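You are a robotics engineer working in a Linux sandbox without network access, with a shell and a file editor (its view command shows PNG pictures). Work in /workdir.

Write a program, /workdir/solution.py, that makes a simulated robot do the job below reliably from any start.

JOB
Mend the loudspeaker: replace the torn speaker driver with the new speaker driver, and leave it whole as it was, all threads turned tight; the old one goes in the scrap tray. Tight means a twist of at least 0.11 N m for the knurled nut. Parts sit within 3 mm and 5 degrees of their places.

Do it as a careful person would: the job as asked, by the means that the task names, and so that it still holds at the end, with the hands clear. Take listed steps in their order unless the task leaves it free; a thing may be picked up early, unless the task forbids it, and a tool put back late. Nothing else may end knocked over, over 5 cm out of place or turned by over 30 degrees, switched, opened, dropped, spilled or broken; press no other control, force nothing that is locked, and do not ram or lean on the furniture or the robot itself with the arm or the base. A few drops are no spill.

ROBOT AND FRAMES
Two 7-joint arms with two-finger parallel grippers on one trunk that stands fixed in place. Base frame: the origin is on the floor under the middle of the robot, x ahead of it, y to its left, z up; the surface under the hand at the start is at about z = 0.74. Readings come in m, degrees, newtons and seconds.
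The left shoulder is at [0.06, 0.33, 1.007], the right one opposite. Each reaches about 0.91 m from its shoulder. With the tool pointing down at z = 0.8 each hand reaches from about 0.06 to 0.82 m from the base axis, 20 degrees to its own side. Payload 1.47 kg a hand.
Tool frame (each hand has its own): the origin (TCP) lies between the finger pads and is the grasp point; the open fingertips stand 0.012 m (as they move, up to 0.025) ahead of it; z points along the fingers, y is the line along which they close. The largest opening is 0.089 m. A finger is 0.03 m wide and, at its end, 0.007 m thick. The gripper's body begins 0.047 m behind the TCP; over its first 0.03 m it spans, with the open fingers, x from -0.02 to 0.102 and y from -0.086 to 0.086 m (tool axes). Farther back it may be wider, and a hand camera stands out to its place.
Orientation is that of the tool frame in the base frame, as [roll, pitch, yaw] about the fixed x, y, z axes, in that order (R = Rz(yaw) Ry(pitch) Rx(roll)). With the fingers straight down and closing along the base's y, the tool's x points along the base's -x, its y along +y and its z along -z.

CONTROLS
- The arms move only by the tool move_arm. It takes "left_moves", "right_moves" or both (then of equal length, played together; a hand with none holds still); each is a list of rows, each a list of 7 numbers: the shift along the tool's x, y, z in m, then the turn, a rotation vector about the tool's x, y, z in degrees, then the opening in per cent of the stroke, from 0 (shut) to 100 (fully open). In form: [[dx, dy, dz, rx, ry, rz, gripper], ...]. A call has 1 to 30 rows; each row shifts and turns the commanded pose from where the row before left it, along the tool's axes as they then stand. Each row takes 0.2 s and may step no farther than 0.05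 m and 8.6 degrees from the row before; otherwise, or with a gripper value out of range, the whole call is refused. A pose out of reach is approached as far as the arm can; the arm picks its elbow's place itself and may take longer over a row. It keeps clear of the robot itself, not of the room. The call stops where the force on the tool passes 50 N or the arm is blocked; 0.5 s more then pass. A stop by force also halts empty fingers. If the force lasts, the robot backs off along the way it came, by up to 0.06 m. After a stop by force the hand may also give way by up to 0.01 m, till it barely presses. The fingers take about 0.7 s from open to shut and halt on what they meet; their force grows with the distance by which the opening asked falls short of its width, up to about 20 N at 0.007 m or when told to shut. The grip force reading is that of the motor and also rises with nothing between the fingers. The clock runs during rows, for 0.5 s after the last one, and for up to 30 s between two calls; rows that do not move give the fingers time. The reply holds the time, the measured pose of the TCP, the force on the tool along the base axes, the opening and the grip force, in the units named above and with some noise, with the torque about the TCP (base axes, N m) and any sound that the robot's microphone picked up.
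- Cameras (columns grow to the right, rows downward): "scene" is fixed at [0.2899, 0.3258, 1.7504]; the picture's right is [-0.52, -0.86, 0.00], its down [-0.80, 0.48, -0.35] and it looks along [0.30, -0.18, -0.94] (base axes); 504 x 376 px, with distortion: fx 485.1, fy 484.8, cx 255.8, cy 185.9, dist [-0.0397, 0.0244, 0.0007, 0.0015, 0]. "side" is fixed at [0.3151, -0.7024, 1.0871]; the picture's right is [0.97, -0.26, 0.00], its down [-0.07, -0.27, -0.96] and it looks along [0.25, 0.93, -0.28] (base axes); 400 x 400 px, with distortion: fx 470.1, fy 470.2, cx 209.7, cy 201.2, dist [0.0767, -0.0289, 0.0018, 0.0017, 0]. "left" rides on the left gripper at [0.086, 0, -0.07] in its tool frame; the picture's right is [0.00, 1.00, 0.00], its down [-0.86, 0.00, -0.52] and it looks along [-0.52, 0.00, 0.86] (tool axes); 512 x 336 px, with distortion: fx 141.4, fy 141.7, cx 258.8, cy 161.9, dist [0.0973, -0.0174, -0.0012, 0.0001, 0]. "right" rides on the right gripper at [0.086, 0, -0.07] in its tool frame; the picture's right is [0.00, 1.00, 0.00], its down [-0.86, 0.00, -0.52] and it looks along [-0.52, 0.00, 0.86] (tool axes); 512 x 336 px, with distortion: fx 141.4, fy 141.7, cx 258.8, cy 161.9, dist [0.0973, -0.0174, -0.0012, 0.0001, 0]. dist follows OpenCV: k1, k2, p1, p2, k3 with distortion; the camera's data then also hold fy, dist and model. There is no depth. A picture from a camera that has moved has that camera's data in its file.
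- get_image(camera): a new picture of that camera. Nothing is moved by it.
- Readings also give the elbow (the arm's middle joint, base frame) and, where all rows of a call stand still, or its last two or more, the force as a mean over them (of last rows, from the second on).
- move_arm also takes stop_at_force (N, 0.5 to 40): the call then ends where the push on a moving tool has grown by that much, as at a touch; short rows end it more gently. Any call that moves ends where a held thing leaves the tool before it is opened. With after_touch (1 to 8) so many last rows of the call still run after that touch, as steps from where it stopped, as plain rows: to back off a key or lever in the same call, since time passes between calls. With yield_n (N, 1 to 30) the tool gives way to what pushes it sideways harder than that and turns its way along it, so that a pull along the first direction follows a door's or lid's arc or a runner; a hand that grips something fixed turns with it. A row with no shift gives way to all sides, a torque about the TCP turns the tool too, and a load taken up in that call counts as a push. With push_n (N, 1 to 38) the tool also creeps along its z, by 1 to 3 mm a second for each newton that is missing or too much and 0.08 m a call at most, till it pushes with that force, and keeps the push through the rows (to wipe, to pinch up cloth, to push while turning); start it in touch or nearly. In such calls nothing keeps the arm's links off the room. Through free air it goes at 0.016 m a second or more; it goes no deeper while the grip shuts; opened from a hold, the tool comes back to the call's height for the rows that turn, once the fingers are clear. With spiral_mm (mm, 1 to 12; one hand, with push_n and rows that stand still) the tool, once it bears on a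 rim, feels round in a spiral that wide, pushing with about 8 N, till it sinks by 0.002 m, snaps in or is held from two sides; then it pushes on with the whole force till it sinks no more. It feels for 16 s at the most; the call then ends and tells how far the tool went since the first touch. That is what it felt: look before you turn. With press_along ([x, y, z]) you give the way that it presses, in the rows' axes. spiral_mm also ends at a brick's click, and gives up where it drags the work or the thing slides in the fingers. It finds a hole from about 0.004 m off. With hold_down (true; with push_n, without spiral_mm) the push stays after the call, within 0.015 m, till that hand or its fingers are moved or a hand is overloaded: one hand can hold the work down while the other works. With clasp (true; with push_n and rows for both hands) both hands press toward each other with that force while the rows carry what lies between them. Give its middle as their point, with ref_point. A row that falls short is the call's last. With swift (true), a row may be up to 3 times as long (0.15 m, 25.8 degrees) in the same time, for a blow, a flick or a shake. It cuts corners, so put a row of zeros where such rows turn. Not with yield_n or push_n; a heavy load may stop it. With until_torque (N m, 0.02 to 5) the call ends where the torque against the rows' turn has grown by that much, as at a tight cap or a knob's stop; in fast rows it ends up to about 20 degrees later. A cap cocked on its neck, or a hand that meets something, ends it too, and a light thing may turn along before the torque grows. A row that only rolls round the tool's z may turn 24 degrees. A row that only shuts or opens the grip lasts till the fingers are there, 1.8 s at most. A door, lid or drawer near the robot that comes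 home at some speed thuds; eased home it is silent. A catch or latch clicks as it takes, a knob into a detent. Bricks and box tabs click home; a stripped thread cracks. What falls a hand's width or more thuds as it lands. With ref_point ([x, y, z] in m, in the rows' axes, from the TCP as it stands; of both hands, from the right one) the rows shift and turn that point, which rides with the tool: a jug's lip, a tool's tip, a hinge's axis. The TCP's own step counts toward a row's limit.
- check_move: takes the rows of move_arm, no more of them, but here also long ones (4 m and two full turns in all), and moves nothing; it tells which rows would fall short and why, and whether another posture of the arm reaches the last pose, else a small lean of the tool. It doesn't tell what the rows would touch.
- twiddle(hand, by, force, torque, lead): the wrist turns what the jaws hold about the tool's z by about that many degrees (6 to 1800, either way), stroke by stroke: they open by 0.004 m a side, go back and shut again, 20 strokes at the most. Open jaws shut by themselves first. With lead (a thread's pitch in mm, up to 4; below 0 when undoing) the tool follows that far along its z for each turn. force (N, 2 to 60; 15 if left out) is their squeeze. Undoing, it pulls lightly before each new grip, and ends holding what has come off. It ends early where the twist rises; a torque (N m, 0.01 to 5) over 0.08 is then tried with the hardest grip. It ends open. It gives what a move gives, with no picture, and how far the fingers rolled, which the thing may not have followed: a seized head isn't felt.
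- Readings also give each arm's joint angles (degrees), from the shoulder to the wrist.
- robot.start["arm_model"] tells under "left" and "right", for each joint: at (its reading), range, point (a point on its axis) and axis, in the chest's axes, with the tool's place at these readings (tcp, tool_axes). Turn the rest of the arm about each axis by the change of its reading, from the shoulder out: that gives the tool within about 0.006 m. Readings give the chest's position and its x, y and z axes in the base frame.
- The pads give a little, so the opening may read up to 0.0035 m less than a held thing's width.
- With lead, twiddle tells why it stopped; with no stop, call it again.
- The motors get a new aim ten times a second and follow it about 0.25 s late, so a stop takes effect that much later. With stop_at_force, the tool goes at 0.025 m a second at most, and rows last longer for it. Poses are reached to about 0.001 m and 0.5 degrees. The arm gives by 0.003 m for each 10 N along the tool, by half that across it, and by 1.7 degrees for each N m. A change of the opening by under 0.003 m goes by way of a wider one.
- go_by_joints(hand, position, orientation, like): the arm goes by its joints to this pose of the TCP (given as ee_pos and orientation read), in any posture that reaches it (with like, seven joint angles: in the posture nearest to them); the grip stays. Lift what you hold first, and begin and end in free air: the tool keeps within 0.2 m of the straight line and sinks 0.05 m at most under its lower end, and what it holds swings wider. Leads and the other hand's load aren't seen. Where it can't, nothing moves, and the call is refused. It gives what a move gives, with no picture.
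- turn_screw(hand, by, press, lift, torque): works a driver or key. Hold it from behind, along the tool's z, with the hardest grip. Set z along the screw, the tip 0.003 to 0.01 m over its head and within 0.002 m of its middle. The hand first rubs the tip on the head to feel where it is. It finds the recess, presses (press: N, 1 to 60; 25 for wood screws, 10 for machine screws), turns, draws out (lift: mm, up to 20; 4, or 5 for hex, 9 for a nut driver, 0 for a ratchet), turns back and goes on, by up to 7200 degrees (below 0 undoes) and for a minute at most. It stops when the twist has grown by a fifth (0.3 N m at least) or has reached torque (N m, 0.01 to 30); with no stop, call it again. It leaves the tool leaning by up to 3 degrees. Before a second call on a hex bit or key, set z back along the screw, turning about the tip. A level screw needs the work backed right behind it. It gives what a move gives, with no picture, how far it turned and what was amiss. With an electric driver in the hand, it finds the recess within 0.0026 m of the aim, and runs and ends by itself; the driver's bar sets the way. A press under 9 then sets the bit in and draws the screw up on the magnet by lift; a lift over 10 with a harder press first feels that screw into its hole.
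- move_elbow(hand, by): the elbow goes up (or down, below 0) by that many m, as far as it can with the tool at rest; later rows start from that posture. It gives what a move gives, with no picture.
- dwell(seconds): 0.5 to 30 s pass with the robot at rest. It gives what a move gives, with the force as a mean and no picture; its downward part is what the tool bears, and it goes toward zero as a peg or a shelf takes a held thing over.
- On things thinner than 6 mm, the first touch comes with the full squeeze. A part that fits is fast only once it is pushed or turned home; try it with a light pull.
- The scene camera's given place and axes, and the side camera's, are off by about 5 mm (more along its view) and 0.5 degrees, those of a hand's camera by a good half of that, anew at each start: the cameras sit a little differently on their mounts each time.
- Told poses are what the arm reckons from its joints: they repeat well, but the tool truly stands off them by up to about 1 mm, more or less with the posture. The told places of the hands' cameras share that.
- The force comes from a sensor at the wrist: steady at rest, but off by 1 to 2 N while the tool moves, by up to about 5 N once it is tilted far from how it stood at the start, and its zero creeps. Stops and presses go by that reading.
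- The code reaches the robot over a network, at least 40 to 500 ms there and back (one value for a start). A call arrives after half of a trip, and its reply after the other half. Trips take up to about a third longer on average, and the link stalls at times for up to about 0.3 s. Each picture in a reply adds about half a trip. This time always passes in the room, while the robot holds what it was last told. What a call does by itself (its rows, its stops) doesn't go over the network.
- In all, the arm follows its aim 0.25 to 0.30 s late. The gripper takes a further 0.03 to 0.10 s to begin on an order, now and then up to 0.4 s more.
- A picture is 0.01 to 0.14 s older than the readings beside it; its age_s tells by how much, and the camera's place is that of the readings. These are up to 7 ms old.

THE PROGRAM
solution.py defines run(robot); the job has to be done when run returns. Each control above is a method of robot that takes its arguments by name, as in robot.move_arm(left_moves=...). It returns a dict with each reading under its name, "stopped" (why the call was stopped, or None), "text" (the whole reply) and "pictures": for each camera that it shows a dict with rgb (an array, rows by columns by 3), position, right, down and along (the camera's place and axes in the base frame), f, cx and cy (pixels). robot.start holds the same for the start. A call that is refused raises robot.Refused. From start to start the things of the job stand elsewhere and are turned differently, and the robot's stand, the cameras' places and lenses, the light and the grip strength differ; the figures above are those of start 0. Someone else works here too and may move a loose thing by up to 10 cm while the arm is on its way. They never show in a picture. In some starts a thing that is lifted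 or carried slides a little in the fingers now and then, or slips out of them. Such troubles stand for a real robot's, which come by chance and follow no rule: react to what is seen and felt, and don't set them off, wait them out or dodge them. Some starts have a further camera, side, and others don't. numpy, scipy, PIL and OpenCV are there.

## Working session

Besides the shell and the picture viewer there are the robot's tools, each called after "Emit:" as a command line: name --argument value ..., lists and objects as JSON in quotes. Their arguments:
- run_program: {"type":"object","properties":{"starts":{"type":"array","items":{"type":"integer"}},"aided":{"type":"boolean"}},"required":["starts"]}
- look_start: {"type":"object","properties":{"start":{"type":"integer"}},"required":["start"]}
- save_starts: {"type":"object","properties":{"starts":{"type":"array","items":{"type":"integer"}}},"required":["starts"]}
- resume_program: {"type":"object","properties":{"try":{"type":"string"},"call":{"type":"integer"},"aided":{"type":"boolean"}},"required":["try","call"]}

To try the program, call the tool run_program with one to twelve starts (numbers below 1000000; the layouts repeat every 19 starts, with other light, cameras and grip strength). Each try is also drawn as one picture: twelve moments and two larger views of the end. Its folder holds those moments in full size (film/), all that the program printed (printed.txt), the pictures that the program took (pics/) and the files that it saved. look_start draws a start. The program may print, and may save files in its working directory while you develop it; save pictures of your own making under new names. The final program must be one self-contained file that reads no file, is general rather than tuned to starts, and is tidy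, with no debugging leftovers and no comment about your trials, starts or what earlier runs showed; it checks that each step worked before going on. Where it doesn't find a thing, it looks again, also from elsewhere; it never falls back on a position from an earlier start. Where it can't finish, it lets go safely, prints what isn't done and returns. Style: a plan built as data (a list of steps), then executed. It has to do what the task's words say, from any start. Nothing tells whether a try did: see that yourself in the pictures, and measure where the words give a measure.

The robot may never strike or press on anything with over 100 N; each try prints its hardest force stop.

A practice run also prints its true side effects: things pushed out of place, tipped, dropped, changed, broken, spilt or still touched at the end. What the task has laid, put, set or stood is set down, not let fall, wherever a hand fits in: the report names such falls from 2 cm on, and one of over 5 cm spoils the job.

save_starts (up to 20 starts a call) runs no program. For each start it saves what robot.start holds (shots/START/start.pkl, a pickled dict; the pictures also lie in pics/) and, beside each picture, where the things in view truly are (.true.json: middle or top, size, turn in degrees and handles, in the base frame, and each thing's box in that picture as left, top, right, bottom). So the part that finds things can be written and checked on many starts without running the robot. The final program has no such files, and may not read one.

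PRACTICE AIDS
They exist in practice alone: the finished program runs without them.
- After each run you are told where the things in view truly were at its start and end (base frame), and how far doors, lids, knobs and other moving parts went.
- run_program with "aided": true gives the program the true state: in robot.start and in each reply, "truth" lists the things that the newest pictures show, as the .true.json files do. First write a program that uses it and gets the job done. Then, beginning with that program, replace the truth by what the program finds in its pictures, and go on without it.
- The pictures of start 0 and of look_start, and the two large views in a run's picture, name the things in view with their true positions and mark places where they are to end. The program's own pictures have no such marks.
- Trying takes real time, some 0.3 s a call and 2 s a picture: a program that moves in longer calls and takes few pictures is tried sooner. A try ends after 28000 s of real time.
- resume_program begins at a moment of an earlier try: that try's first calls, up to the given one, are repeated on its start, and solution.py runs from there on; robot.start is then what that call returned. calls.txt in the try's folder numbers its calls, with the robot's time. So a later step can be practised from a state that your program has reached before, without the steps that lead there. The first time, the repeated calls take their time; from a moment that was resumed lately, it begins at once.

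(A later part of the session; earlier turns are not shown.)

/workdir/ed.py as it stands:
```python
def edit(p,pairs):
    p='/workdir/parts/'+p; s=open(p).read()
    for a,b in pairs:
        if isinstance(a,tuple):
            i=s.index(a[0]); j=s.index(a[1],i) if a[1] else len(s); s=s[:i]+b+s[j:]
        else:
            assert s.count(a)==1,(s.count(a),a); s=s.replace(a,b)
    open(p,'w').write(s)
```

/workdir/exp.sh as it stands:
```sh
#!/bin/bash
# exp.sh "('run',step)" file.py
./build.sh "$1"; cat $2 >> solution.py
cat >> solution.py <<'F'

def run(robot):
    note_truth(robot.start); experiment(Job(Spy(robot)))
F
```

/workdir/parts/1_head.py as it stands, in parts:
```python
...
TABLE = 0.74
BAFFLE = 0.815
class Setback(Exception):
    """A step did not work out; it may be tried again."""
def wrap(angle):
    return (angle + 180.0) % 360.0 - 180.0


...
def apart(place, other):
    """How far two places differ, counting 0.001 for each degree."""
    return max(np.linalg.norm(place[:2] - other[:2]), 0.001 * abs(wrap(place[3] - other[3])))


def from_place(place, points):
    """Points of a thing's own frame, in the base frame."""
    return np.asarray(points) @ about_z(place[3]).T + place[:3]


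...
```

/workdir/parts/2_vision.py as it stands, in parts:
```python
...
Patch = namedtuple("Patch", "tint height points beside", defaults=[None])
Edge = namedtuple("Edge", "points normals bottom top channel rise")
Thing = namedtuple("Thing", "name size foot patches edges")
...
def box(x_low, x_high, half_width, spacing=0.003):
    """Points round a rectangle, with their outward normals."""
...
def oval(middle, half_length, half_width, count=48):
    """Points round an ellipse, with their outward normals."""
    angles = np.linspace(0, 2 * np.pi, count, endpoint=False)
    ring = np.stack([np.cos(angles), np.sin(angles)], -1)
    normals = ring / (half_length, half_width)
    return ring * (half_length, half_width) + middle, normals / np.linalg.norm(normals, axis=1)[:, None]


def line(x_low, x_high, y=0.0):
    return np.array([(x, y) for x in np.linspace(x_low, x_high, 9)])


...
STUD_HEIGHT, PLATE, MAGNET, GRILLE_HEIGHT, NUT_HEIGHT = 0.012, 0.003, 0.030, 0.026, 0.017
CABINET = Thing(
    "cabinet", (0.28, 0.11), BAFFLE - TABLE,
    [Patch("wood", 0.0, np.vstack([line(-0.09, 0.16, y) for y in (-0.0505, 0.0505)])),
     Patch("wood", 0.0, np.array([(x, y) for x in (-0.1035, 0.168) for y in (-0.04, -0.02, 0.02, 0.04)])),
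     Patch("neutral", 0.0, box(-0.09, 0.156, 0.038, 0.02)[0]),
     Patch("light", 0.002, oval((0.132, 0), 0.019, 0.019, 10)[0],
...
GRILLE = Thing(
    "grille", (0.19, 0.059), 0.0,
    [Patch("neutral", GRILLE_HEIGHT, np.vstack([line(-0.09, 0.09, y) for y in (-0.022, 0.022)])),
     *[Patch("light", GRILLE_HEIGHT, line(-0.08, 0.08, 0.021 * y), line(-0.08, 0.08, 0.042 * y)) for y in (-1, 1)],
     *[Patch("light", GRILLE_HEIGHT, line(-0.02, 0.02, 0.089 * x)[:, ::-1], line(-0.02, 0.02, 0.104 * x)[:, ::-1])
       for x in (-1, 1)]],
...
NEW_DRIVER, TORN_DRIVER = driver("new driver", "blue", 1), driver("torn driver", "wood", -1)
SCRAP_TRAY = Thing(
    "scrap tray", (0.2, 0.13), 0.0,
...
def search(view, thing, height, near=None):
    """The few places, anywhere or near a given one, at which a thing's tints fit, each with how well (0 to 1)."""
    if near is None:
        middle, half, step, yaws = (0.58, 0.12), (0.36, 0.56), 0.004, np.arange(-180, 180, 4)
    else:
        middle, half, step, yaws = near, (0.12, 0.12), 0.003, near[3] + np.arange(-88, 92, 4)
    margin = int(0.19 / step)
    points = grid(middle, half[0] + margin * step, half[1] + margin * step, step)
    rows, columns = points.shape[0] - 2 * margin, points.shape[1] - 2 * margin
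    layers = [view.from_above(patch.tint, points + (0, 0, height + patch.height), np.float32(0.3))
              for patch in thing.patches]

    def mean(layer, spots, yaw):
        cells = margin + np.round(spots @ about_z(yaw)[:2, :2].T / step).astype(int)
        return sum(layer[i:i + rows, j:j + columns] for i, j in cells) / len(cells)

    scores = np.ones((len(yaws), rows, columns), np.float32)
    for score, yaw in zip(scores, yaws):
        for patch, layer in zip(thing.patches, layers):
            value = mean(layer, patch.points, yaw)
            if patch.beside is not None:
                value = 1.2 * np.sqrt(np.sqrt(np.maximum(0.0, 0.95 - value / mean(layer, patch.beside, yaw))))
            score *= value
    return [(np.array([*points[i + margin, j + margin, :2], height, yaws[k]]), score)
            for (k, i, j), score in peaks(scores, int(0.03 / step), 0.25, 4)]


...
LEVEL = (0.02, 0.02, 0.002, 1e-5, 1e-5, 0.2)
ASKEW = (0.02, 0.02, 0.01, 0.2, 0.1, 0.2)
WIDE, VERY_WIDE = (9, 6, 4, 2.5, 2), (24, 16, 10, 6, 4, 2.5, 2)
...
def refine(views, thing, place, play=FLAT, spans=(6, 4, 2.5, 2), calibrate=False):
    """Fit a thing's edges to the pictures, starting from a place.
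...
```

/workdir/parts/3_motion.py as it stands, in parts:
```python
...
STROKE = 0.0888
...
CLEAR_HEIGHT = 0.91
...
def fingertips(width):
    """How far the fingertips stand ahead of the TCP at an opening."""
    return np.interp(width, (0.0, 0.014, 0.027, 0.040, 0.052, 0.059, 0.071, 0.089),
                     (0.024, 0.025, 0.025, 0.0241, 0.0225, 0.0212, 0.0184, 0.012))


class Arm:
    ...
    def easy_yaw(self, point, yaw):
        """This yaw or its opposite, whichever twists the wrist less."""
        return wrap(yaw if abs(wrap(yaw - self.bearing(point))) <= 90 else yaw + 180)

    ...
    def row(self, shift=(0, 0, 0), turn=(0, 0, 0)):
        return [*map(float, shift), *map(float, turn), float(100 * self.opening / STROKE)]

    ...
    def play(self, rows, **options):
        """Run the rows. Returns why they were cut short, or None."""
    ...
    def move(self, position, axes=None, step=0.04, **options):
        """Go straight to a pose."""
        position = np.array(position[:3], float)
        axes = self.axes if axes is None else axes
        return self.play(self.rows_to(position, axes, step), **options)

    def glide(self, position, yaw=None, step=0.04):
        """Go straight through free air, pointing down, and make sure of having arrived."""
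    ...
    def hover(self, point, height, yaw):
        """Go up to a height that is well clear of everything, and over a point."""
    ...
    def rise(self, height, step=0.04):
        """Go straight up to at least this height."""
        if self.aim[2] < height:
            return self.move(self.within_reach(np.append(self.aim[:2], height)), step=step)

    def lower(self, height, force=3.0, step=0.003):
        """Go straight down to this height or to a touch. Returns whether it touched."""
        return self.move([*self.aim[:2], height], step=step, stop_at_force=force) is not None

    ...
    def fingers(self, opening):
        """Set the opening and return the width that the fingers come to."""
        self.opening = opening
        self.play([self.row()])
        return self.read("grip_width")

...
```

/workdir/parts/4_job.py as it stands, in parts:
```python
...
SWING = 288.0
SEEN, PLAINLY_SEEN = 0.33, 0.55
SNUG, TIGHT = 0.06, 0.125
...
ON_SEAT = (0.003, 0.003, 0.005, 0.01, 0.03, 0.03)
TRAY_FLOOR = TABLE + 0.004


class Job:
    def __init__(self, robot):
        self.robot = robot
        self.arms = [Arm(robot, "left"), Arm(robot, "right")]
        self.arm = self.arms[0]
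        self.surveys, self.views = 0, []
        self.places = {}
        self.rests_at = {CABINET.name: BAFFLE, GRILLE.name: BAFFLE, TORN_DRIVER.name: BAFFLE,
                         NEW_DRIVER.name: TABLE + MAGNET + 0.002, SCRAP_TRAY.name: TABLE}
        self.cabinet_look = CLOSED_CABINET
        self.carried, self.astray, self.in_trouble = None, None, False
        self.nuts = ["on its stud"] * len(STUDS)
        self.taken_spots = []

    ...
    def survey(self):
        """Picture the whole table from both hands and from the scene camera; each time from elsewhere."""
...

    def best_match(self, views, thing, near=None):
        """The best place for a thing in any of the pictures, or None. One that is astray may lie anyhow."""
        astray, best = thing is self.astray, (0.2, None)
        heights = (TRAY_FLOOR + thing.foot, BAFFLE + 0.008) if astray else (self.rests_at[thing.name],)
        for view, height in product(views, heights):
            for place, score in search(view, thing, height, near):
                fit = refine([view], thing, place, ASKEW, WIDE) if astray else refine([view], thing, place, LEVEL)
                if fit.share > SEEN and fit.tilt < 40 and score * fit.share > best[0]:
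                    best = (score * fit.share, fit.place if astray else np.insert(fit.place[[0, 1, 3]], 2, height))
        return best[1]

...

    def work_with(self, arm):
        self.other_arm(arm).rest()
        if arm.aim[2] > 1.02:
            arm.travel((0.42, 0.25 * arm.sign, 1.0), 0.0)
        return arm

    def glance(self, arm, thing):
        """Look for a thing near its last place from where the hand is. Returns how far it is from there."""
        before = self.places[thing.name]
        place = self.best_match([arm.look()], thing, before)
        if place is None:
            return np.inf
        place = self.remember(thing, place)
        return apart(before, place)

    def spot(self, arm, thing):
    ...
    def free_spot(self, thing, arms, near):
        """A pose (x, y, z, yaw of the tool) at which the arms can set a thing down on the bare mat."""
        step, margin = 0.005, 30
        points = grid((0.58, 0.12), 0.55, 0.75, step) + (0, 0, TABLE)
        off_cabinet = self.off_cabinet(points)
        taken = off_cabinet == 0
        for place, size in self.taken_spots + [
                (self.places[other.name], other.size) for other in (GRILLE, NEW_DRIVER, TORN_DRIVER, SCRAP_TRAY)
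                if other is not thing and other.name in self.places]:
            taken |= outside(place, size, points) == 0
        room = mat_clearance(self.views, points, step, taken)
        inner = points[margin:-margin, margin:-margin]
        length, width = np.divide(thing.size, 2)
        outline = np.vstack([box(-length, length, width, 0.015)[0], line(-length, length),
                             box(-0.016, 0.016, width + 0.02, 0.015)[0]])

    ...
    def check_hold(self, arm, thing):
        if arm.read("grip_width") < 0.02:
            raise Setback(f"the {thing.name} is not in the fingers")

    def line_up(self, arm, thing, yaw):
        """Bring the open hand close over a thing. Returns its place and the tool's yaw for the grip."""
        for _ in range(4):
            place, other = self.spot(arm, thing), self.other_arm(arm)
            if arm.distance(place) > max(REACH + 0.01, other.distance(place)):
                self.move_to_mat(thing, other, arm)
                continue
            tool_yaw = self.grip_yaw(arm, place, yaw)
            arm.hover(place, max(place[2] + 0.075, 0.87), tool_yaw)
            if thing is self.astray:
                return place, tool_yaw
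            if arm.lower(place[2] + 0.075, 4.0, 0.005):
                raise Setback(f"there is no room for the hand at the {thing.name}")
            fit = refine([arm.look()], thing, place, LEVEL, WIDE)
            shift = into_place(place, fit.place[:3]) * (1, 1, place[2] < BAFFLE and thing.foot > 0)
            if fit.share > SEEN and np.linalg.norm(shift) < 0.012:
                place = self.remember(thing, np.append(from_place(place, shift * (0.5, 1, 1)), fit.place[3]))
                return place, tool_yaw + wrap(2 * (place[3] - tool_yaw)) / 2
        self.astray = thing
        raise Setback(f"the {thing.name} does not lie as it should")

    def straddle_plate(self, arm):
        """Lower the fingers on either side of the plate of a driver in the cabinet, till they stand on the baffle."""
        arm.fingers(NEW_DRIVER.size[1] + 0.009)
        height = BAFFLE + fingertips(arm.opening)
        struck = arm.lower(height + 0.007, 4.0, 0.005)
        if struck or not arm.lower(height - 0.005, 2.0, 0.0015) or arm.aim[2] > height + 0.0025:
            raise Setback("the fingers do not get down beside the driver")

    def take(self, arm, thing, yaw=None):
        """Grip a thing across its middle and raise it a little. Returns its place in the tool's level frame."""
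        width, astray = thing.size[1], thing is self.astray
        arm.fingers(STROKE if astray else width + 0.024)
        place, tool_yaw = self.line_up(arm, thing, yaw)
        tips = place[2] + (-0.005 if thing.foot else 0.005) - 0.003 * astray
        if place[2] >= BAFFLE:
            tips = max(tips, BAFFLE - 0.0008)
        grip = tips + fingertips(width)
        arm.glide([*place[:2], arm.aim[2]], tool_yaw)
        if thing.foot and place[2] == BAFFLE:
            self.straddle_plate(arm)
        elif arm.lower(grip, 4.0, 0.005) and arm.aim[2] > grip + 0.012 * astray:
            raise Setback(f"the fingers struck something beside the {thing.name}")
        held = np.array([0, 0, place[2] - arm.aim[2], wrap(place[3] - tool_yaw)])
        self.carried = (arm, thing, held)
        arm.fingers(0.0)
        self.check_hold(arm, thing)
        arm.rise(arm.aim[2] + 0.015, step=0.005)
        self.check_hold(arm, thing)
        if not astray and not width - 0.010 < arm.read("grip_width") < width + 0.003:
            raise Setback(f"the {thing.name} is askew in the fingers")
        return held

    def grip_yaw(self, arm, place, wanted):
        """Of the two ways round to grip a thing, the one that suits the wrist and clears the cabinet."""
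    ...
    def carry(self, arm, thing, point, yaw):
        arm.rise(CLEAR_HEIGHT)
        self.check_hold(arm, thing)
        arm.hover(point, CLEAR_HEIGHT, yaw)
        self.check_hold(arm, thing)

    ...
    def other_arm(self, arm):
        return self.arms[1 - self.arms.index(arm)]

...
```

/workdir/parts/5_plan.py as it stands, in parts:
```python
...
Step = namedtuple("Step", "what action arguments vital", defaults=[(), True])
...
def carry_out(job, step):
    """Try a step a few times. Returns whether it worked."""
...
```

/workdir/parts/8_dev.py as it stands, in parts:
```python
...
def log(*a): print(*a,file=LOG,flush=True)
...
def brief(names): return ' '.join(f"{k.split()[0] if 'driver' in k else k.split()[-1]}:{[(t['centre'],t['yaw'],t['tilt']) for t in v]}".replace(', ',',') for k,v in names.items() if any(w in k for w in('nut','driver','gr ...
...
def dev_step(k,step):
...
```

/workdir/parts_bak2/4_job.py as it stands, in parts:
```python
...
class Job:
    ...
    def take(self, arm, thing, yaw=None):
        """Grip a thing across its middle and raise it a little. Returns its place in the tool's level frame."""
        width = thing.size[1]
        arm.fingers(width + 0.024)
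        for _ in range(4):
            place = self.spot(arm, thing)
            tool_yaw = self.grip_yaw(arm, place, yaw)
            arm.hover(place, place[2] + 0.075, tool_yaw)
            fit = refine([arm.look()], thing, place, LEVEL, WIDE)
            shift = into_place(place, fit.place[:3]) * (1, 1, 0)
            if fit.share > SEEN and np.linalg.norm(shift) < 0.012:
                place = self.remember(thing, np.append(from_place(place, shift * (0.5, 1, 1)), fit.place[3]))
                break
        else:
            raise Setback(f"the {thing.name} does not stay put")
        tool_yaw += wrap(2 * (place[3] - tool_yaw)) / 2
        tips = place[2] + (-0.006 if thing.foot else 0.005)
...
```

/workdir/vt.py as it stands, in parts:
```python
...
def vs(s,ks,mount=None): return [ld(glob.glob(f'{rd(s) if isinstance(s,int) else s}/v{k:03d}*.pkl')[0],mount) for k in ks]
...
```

View /workdir/o30.png

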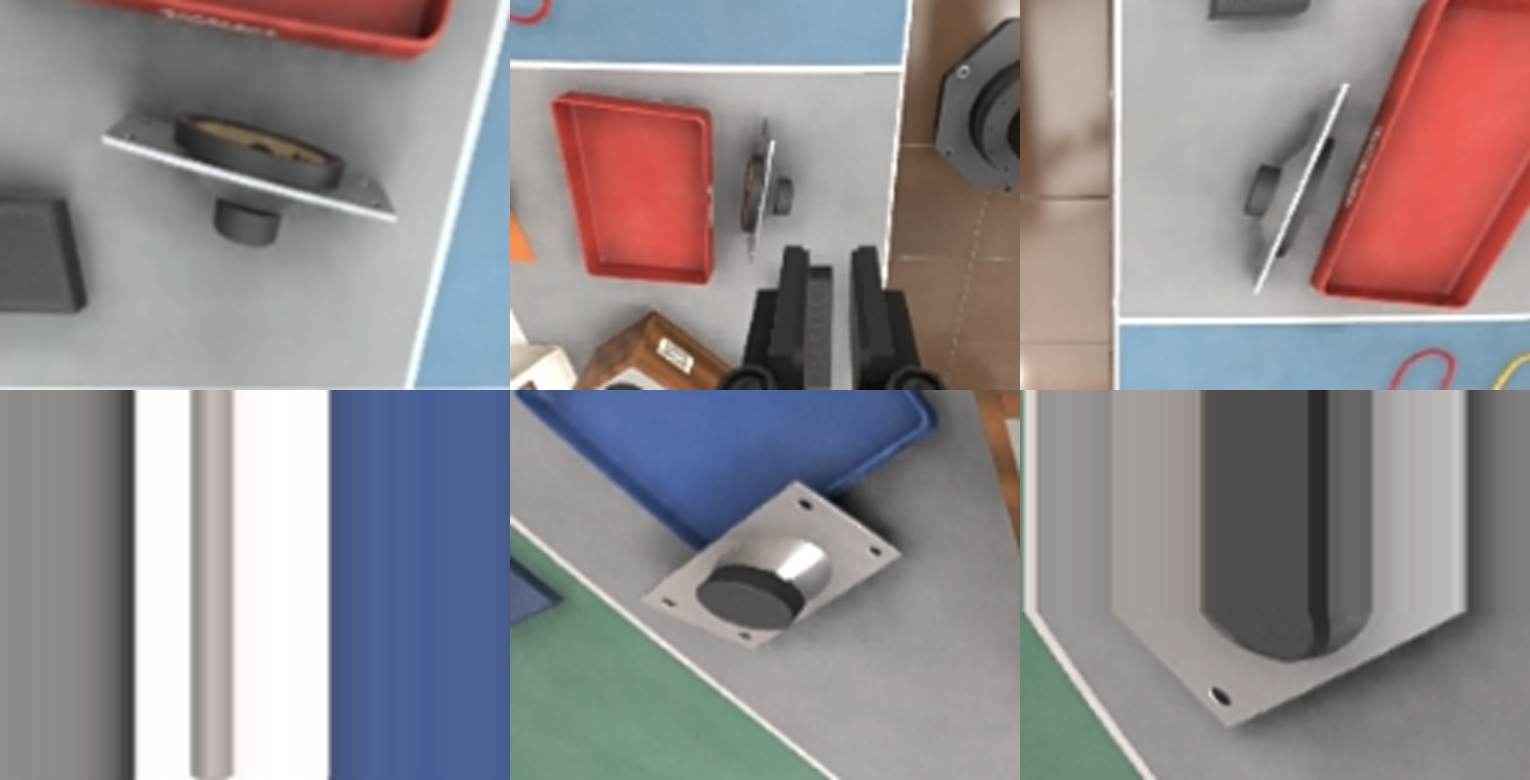

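```bash
cd /workdir && cat > e_.py <<'EOF'
from ed import edit
edit('2_vision.py',[
("""SCRAP_TRAY = Thing(""",'''
# A driver that has fallen. On its side, its origin is in the middle of the plate's upper edge and y points
# the way the cone faces; face down, its origin is on top of the magnet.
ON_ITS_SIDE = Thing(
    "driver on its side", (0.144, 0.052), 0.050,
    [*[Patch("light", 0.0, line(*stretch, y), line(*stretch)) for y in (-0.007, 0.007)
       for stretch in ((-0.068, -0.01), (0.01, 0.068))],
     Patch("dark", -0.018, line(-0.012, 0.012, -0.022)), Patch("dark", -0.004, line(-0.02, 0.02, 0.007))],
    [Edge(*box(-0.072, 0.072, 0.0018), 0.0, 0.0, "light", -1),
     Edge(np.array([(x, y) for x in (-0.018, 0.018) for y in (-0.021, -0.018, -0.015)]),
          np.repeat([(-1.0, 0.0), (1.0, 0.0)], 3, axis=0), -0.035, -0.027, "light", 1)])
FACE_DOWN = Thing(
    "driver face down", (0.144, 0.052), 0.042,
    [Patch("dark", 0.0, np.vstack([oval((0, 0), 0.012, 0.012, 10)[0], line(-0.01, 0.01)])),
     *[Patch("pale", -MAGNET, np.vstack([line(0.04 * x, 0.066 * x, y) for y in (-0.01, 0.01)])) for x in (-1, 1)]],
    [Edge(*oval((0, 0), 0.018, 0.018), -0.012, 0.0, "light", 1),
     Edge(*box(-0.072, 0.072, 0.026), -MAGNET - PLATE, -MAGNET, "light", 0)])
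SCRAP_TRAY = Thing('''),
])
EOF
python3 e_.py
cat > t31.py <<'EOF'
from vt import *
for run,ks,look in (('runs/036_start34',[29,30,31,32,33,35],ON_ITS_SIDE),('runs/037_start42',[29,30,32,33,34,35],FACE_DOWN)):
    for k,v in zip(ks,vs(run,ks)):
        t=[x for n,l in v.truth.items() if 'driver' in n for x in l if x['tilt']>30]
        print(k,v.d['side'],t and (t[0]['centre'],t[0]['yaw'],t[0]['tilt']), v.position)
        for lk in (ON_ITS_SIDE,FACE_DOWN):
            t0=time.time()
            for p,s in search(v,lk,0.744+lk.foot):
                f=refine([v],lk,p,ASKEW,WIDE)
                if f.share*s>0.12: print('   ',lk.name[7:],np.round(p*[1000,1000,1000,1]),'%.2f'%s,'->',np.round(f.place*[1000,1000,1000,1]),'tilt %.0f share %.2f'%(f.tilt,f.share))
EOF
python3 t31.py
```

```text
29 left ([0.58, -0.174, 0.763], -102.0, 75) [ 0.59 -0.17  1.04]
    on its side [ 584. -176.  794. -104.] 0.49 -> [ 585. -174.  791. -102.] tilt 1 share 0.95
    face down [552.  56. 786.  -8.] 1.00 -> [538.  58. 790.  -1.] tilt 6 share 0.18
    face down [ 552.   24.  786. -180.] 0.97 -> [539.  21. 790. 179.] tilt 6 share 0.18
    face down [ 552.   -8.  786. -172.] 0.91 -> [541.  -9. 791. 180.] tilt 7 share 0.19
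30 right ([0.58, -0.174, 0.763], -102.0, 75) [ 0.52 -0.39  1.13]
    on its side [ 576. -192.  794. -100.] 0.36 -> [ 579. -177.  798. -102.] tilt 1 share 0.94
    face down [892. 152. 786. -72.] 0.93 -> [891. 161. 788. -65.] tilt 9 share 0.30
    face down [ 748.   -8.  786. -164.] 0.83 -> [ 725.   -2.  784. -149.] tilt 35 share 0.39
    face down [ 564. -184.  786. -108.] 0.75 -> [ 563. -180.  783. -102.] tilt 11 share 0.46
    face down [896. 180. 786. 100.] 0.72 -> [885. 179. 784. 111.] tilt 8 share 0.34
31 left ([0.58, -0.174, 0.763], -102.0, 75) [0.52 0.29 1.13]
    on its side [916. 292. 794.  68.] 0.46 -> [916. 298. 795.  66.] tilt 4 share 0.38
    face down [ 576. -112.  786. -136.] 0.91 -> [ 579. -123.  788. -128.] tilt 28 share 0.32
    face down [552. 136. 786. -16.] 0.91 -> [555. 111. 789.  -0.] tilt 70 share 0.20
    face down [888. 252. 786.  80.] 0.90 -> [878. 247. 784.  89.] tilt 3 share 0.28
32 left ([0.58, -0.174, 0.763], -102.0, 75) [0.52 0.61 1.13]
    face down [ 576.  -76.  786. -144.] 0.99 -> [ 591.  -81.  790. -159.] tilt 31 share 0.59
    face down [ 648.  316.  786. -172.] 0.93 -> [ 636.  299.  788. -151.] tilt 24 share 0.37
    face down [440. 564. 786. -20.] 0.89 -> [439. 562. 794. -10.] tilt 8 share 0.29
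    face down [ 548.   16.  786. -180.] 0.89 -> [513. -19. 798. 163.] tilt 10 share 0.17
33 scene ([0.58, -0.174, 0.763], -102.0, 75) [ 0.35 -0.02  1.75]
    on its side [ 580. -172.  794. -100.] 0.73 -> [ 579. -174.  794. -102.] tilt 4 share 0.95
    on its side [892. 276. 794.  76.] 0.40 -> [892. 277. 795.  76.] tilt 3 share 0.57
    on its side [ 588. -136.  794.   76.] 0.31 -> [ 585. -149.  795.   78.] tilt 4 share 0.51
    face down [544. 104. 786.   8.] 0.99 -> [547. 104. 786.   0.] tilt 7 share 0.18
    face down [544. -44. 786.  -8.] 0.97 -> [548. -48. 786.  -0.] tilt 12 share 0.18
35 right ([0.58, -0.174, 0.763], -102.0, 75) [ 0.45 -0.11  1.13]
    on its side [ 584. -176.  794. -100.] 0.52 -> [ 585. -176.  792. -101.] tilt 6 share 0.95
    face down [544. -56. 786. -20.] 1.00 -> [551. -61. 786. -24.] tilt 11 share 0.14
    face down [ 560. -164.  786. -108.] 0.88 -> [ 570. -170.  785. -104.] tilt 12 share 0.35
29 scene ([0.539, 0.482, 0.768], -83.0, 158) [0.21 0.71 1.61]
    on its side [500. 480. 794.  96.] 0.50 -> [498. 480. 794.  97.] tilt 0 share 0.40
    on its side [764. 172. 794.  64.] 0.39 -> [757. 158. 795.  65.] tilt 5 share 0.58
    face down [796. 180. 786.  -8.] 1.00 -> [785. 189. 792. -16.] tilt 21 share 0.34
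    face down [ 372. -140.  786. -128.] 1.00 -> [ 373. -146.  787. -154.] tilt 15 share 0.25
    face down [528. 484. 786. -88.] 0.98 -> [526. 486. 784. -83.] tilt 18 share 0.86
    face down [ 400. -136.  786.  -36.] 0.95 -> [ 396. -143.  786.  -21.] tilt 17 share 0.31
30 left ([0.539, 0.482, 0.768], -83.0, 158) [0.52 0.18 1.04]
    face down [532. 480. 786. -56.] 0.96 -> [534. 488. 779. -75.] tilt 14 share 0.48
    face down [448. 176. 786. -72.] 0.88 -> [452. 175. 780. -75.] tilt 11 share 0.25
    face down [580. 568. 786.  -8.] 0.83 -> [582. 568. 782.  -4.] tilt 4 share 0.28
    face down [476. 236. 786.  20.] 0.83 -> [475. 233. 780.  21.] tilt 4 share 0.17
32 right ([0.539, 0.482, 0.768], -83.0, 158) [ 0.52 -0.39  1.13]
    face down [ 424. -200.  786.   24.] 0.98 -> [ 427. -194.  789.   10.] tilt 36 share 0.38
    face down [ 400. -128.  786.    8.] 0.95 -> [ 415. -163.  781.   13.] tilt 5 share 0.17
    face down [ 312. -256.  786.   76.] 0.94 -> [ 304. -247.  785.   62.] tilt 24 share 0.27
    face down [ 392. -100.  786. -172.] 0.94 -> [ 419.  -95.  776. -172.] tilt 5 share 0.34
33 left ([0.539, 0.482, 0.768], -83.0, 158) [0.52 0.29 1.13]
    on its side [776. 168. 794.  64.] 0.53 -> [773. 164. 792.  62.] tilt 5 share 0.60
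    on its side [788. 200. 794.  64.] 0.27 -> [793. 209. 796.  63.] tilt 5 share 0.51
    face down [300. 164. 786. 116.] 0.97 -> [301. 161. 785. 114.] tilt 7 share 0.17
    face down [764.  68. 786.   0.] 0.96 -> [778.  55. 783.   9.] tilt 25 share 0.30
    face down [816. 188. 786.  -8.] 0.96 -> [781. 202. 816.  -5.] tilt 18 share 0.41
    face down [820. 344. 786. -28.] 0.95 -> [812. 342. 791. -20.] tilt 7 share 0.26
34 left ([0.539, 0.482, 0.768], -83.0, 158) [0.52 0.61 1.13]
    face down [312. 392. 786. 104.] 0.94 -> [304. 387. 788. 110.] tilt 19 share 0.19
    face down [540. 488. 786. 108.] 0.90 -> [532. 482. 786.  97.] tilt 19 share 0.94
    face down [312. 360. 786. -48.] 0.87 -> [303. 364. 785. -55.] tilt 11 share 0.14
    face down [ 464.  148.  786. -140.] 0.86 -> [ 463.  150.  793. -134.] tilt 18 share 0.37
35 scene ([0.539, 0.482, 0.768], -83.0, 158) [0.21 0.71 1.61]
    on its side [500. 480. 794.  96.] 0.41 -> [499. 478. 794.  97.] tilt 1 share 0.40
    on its side [764. 172. 794.  64.] 0.39 -> [757. 158. 795.  66.] tilt 4 share 0.54
    face down [ 368.  404.  786. -124.] 1.00 -> [ 370.  405.  785. -124.] tilt 8 share 0.15
    face down [ 444.  412.  786. -120.] 1.00 -> [ 450.  413.  787. -126.] tilt 2 share 0.16
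    face down [412. 416. 786. -96.] 1.00 -> [417. 416. 787. -99.] tilt 1 share 0.14
    face down [796. 180. 786.  -8.] 1.00 -> [783. 191. 793. -12.] tilt 22 share 0.40
```

```bash
cd /workdir && cat > e_.py <<'EOF'
from ed import edit
edit('2_vision.py',[
(("FACE_DOWN = Thing(","    [Edge(*oval((0, 0), 0.018, 0.018)"),'''FACE_DOWN = Thing(
    "driver face down", (0.144, 0.052), 0.042,
    [Patch("dark", 0.0, oval((0, 0), 0.013, 0.013, 10)[0]),
     *[Patch("light", 0.0, line(-0.01, 0.01), arc) for arc in np.split(oval((0, 0), 0.032, 0.032, 24)[0], 4)],
     *[Patch("pale", -MAGNET, np.vstack([line(0.04 * x, 0.066 * x, y) for y in (-0.01, 0.01)])) for x in (-1, 1)]],
'''),
])
EOF
python3 e_.py; python3 t31.py | grep -v "share 0.[0-3]"
```

```text
29 left ([0.58, -0.174, 0.763], -102.0, 75) [ 0.59 -0.17  1.04]
    on its side [ 584. -176.  794. -104.] 0.49 -> [ 585. -174.  791. -102.] tilt 1 share 0.95
30 right ([0.58, -0.174, 0.763], -102.0, 75) [ 0.52 -0.39  1.13]
    on its side [ 576. -192.  794. -100.] 0.36 -> [ 579. -177.  798. -102.] tilt 1 share 0.94
31 left ([0.58, -0.174, 0.763], -102.0, 75) [0.52 0.29 1.13]
32 left ([0.58, -0.174, 0.763], -102.0, 75) [0.52 0.61 1.13]
    face down [ 568.  -88.  786. -120.] 1.21 -> [ 557.  -90.  786. -135.] tilt 31 share 0.45
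    face down [ 936.  408.  786. -116.] 0.90 -> [ 937.  392.  785. -104.] tilt 10 share 0.48
    face down [908. 304. 786.  12.] 0.88 -> [912. 297. 789.   9.] tilt 10 share 0.43
33 scene ([0.58, -0.174, 0.763], -102.0, 75) [ 0.35 -0.02  1.75]
    on its side [ 580. -172.  794. -100.] 0.73 -> [ 579. -174.  794. -102.] tilt 4 share 0.95
    on its side [892. 276. 794.  76.] 0.40 -> [892. 277. 795.  76.] tilt 3 share 0.57
    on its side [ 588. -136.  794.   76.] 0.31 -> [ 585. -149.  795.   78.] tilt 4 share 0.51
    face down [912. 456. 786. -56.] 0.82 -> [920. 444. 784. -59.] tilt 16 share 0.40
35 right ([0.58, -0.174, 0.763], -102.0, 75) [ 0.45 -0.11  1.13]
    on its side [ 584. -176.  794. -100.] 0.52 -> [ 585. -176.  792. -101.] tilt 6 share 0.95
29 scene ([0.539, 0.482, 0.768], -83.0, 158) [0.21 0.71 1.61]
    on its side [500. 480. 794.  96.] 0.50 -> [498. 480. 794.  97.] tilt 0 share 0.40
    on its side [764. 172. 794.  64.] 0.39 -> [757. 158. 795.  65.] tilt 5 share 0.58
30 left ([0.539, 0.482, 0.768], -83.0, 158) [0.52 0.18 1.04]
32 right ([0.539, 0.482, 0.768], -83.0, 158) [ 0.52 -0.39  1.13]
    face down [488. 260. 786.  64.] 1.00 -> [473. 250. 783.  64.] tilt 29 share 0.59
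    face down [ 472.  228.  786. -120.] 0.71 -> [ 471.  243.  793. -101.] tilt 9 share 0.43
33 left ([0.539, 0.482, 0.768], -83.0, 158) [0.52 0.29 1.13]
    on its side [776. 168. 794.  64.] 0.53 -> [773. 164. 792.  62.] tilt 5 share 0.60
    on its side [788. 200. 794.  64.] 0.27 -> [793. 209. 796.  63.] tilt 5 share 0.51
34 left ([0.539, 0.482, 0.768], -83.0, 158) [0.52 0.61 1.13]
    face down [532. 484. 786. -76.] 0.72 -> [532. 482. 786. -83.] tilt 19 share 0.94
    face down [428. -76. 786. 116.] 0.71 -> [430. -64. 780. 120.] tilt 6 share 0.51
35 scene ([0.539, 0.482, 0.768], -83.0, 158) [0.21 0.71 1.61]
    on its side [500. 480. 794.  96.] 0.41 -> [499. 478. 794.  97.] tilt 1 share 0.40
    on its side [764. 172. 794.  64.] 0.39 -> [757. 158. 795.  66.] tilt 4 share 0.54
    face down [800. 316. 786. 160.] 1.07 -> [799. 325. 788. 163.] tilt 25 share 0.56
```

```bash
cd /workdir && cat > e_.py <<'EOF'
from ed import edit
edit('2_vision.py',[
("middle, half, step, yaws = (0.58, 0.12), (0.36, 0.56), 0.004, np.arange(-180, 180, 4)","middle, half, step, yaws = (0.58, 0.12), (0.36, 0.56), 0.004, np.arange(-180, 180, 4)"),
("""        middle, half, step, yaws = near, (0.12, 0.12), 0.003, near[3] + np.arange(-88, 92, 4)""",
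 """        middle, half, step, yaws = near, (0.12, 0.12), 0.003, near[3] + np.arange(-180, 180, 4)"""),
])
edit('4_job.py',[
("self.carried, self.astray, self.in_trouble = None, None, False","self.carried, self.astray, self.seen_as, self.in_trouble = None, None, None, False"),
(("    def best_match(self","    def work_with(self"),'''    def recognise(self, views, thing, near=None):
        """Note and return the best place for a thing in any of the pictures, or return None.

        A thing that is astray may lie askew on anything; a driver may also have fallen over.
        """
        astray, best = thing is self.astray, (0.2, None, None)
        if astray:
            guesses = [(thing, TRAY_FLOOR + thing.foot), (thing, BAFFLE + 0.008)]
            guesses += [(look, under + look.foot) for look in FALLEN for under in (TRAY_FLOOR, BAFFLE) if thing.foot]
        else:
            guesses = [(thing, self.rests_at[thing.name])]
        for view, (look, height) in product(views, guesses):
            for place, score in search(view, look, height, near):
                fit = refine([view], look, place, ASKEW, WIDE) if astray else refine([view], look, place, LEVEL)
                merit = min(score, 1.0) * fit.share
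                if fit.share > (SEEN if look is thing else BEYOND_DOUBT) and fit.tilt < 40 and merit > best[0]:
                    best = (merit, fit.place if astray else np.insert(fit.place[[0, 1, 3]], 2, height), look)
        _, place, self.seen_as = best
        return None if place is None else self.remember(thing, place)

    def remember(self, thing, place):
        """Note a place. A thing whose ends look alike is taken to have turned as little as possible."""
        before = self.places.get(thing.name)
        ends_alike = thing is not CABINET and not (thing is self.astray and self.seen_as is ON_ITS_SIDE)
        if ends_alike and before is not None and abs(wrap(place[3] - before[3])) > 90:
            place = place + (0, 0, 0, 180)
        self.places[thing.name] = place
        return place

    def find(self, thing, afresh=False):
        """Find a thing in the survey pictures, taking new ones if it is not there."""
        for attempt in range(3):
            if afresh or attempt:
                self.survey()
            place = self.recognise(self.views, thing)
            if place is not None:
                return place
            if attempt and thing.name in self.places and any(thing is loose for loose in LOOSE_PARTS):
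                self.astray = thing
        raise Setback(f"the {thing.name} is not to be seen")

'''),
("""        place = self.best_match([arm.look()], thing, before)
        if place is None:
            return np.inf
        place = self.remember(thing, place)
        return apart(before, place)
""","""        place = self.recognise([arm.look()], thing, before)
        return np.inf if place is None else apart(before, place)
"""),
("SEEN, PLAINLY_SEEN = 0.33, 0.55","SEEN, PLAINLY_SEEN, BEYOND_DOUBT = 0.33, 0.55, 0.7"),
("TRAY_FLOOR = TABLE + 0.004\n","TRAY_FLOOR = TABLE + 0.004\nLOOSE_PARTS, FALLEN = (GRILLE, NEW_DRIVER, TORN_DRIVER), (ON_ITS_SIDE, FACE_DOWN)\n"),
("for other in (GRILLE, NEW_DRIVER, TORN_DRIVER, SCRAP_TRAY)","for other in (*LOOSE_PARTS, SCRAP_TRAY)"),
("""        for _ in range(4):
            place, other = self.spot(arm, thing), self.other_arm(arm)
""","""        for _ in range(6):
            place, other = self.spot(arm, thing), self.other_arm(arm)
"""),
("""            tool_yaw = self.grip_yaw(arm, place, yaw)
""","""            if self.seen_as is not thing:
                (self.roll_over if self.seen_as is FACE_DOWN else self.tip_up)(arm, thing, place)
                continue
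            tool_yaw = self.grip_yaw(arm, place, yaw)
"""),
("""    def straddle_plate(""",'''    def roll_over(self, arm, thing, top):
        """Lift a driver that lies face down by its magnet, and lay it on its side on the mat."""
        opening = arm.fingers(0.058)
        arm.hover(top, top[2] + 0.06, arm.easy_yaw(top, top[3] + 90))
        arm.lower(top[2] - 0.012 + fingertips(opening), 4.0)
        self.carried = (arm, thing, np.array([0, 0, top[2] - FACE_DOWN.foot + thing.foot - arm.aim[2], 90]))
        arm.fingers(0.0)
        self.check_hold(arm, thing)
        spot = self.free_spot(thing, [arm], arm.aim)
        self.carry(arm, thing, spot, arm.easy_yaw(spot, spot[3] + 90))
        arm.move(arm.aim, arm.axes @ Rotation.from_euler("y", 60, degrees=True).as_matrix())
        if not arm.lower(TABLE + 0.03, 3.0, 0.004) or arm.aim[2] > TABLE + 0.065:
            self.taken_spots.append((spot, thing.size))
            raise Setback(f"the {thing.name} does not come to rest on its side")
        arm.fingers(opening)
        self.carried, self.places[thing.name] = None, spot
        arm.move(arm.aim - 0.05 * arm.axes[:, 2], step=0.01)
        arm.rise(CLEAR_HEIGHT)
        arm.glide(arm.aim)

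    @staticmethod
    def tip_up(arm, _, edge):
        """Push the upper edge of a driver that lies on its side over its magnet, so that it stands again."""
        arm.fingers(STROKE)
        start, end = from_place(edge, [(0, y, fingertips(STROKE) - 0.008) for y in (0.032, -0.027)])
        arm.hover(start, start[2] + 0.05, arm.easy_yaw(edge, edge[3] + 90))
        if not arm.lower(start[2], 4.0):
            arm.move(end, step=0.004, stop_at_force=4.0)
        arm.rise(CLEAR_HEIGHT)

    def straddle_plate('''),
("""        width, astray = thing.size[1], thing is self.astray
        arm.fingers(STROKE if astray else width + 0.024)
        place, tool_yaw = self.line_up(arm, thing, yaw)
""","""        width = thing.size[1]
        arm.fingers(width + 0.024)
        place, tool_yaw = self.line_up(arm, thing, yaw)
        astray = thing is self.astray
        if astray:
            arm.fingers(STROKE)
"""),
])
EOF
python3 e_.py
cat > e1.py <<'EOF'

def experiment(job):
    n=int(re.search(r'start(\d+)',os.getcwd()).group(1)); rng=np.random.default_rng(n)
    def attempt(what,action):
        ok=carry_out(job,dev_step(50,Step(what,action))); log('RESULT',what,ok,brief({k:v for k,v in TRUTH.items() if 'new' in k})); return ok
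    if not attempt('bearings',Job.get_bearings): return
    arm=job.arm
    for k in range(3):
        def drop(job):
            job.take(arm,NEW_DRIVER); spot=job.free_spot(NEW_DRIVER,[arm],arm.aim)
            job.carry(arm,NEW_DRIVER,spot,spot[3]); roll=[0,50,75,-60][(n+k)%4]
            arm.move(arm.aim+(0,0,0.0 if not roll else 0.03),arm.axes@Rotation.from_euler('x',roll,degrees=True).as_matrix())
            arm.opening=0.07
            arm.play([arm.row((0,0.03*(roll==0),0))]*2+[arm.row()]*3)
            arm.rise(0.96); arm.glide(arm.aim); job.in_trouble=True
            arm.look(); log('RESULT dropped',roll,brief({k:v for k,v in TRUTH.items() if 'new' in k}))
        if not attempt('drop',drop): return
        if not attempt('recover',lambda job:job.spot(arm,NEW_DRIVER)): return
EOF
./exp.sh None e1.py
```

```text
(no output)
```

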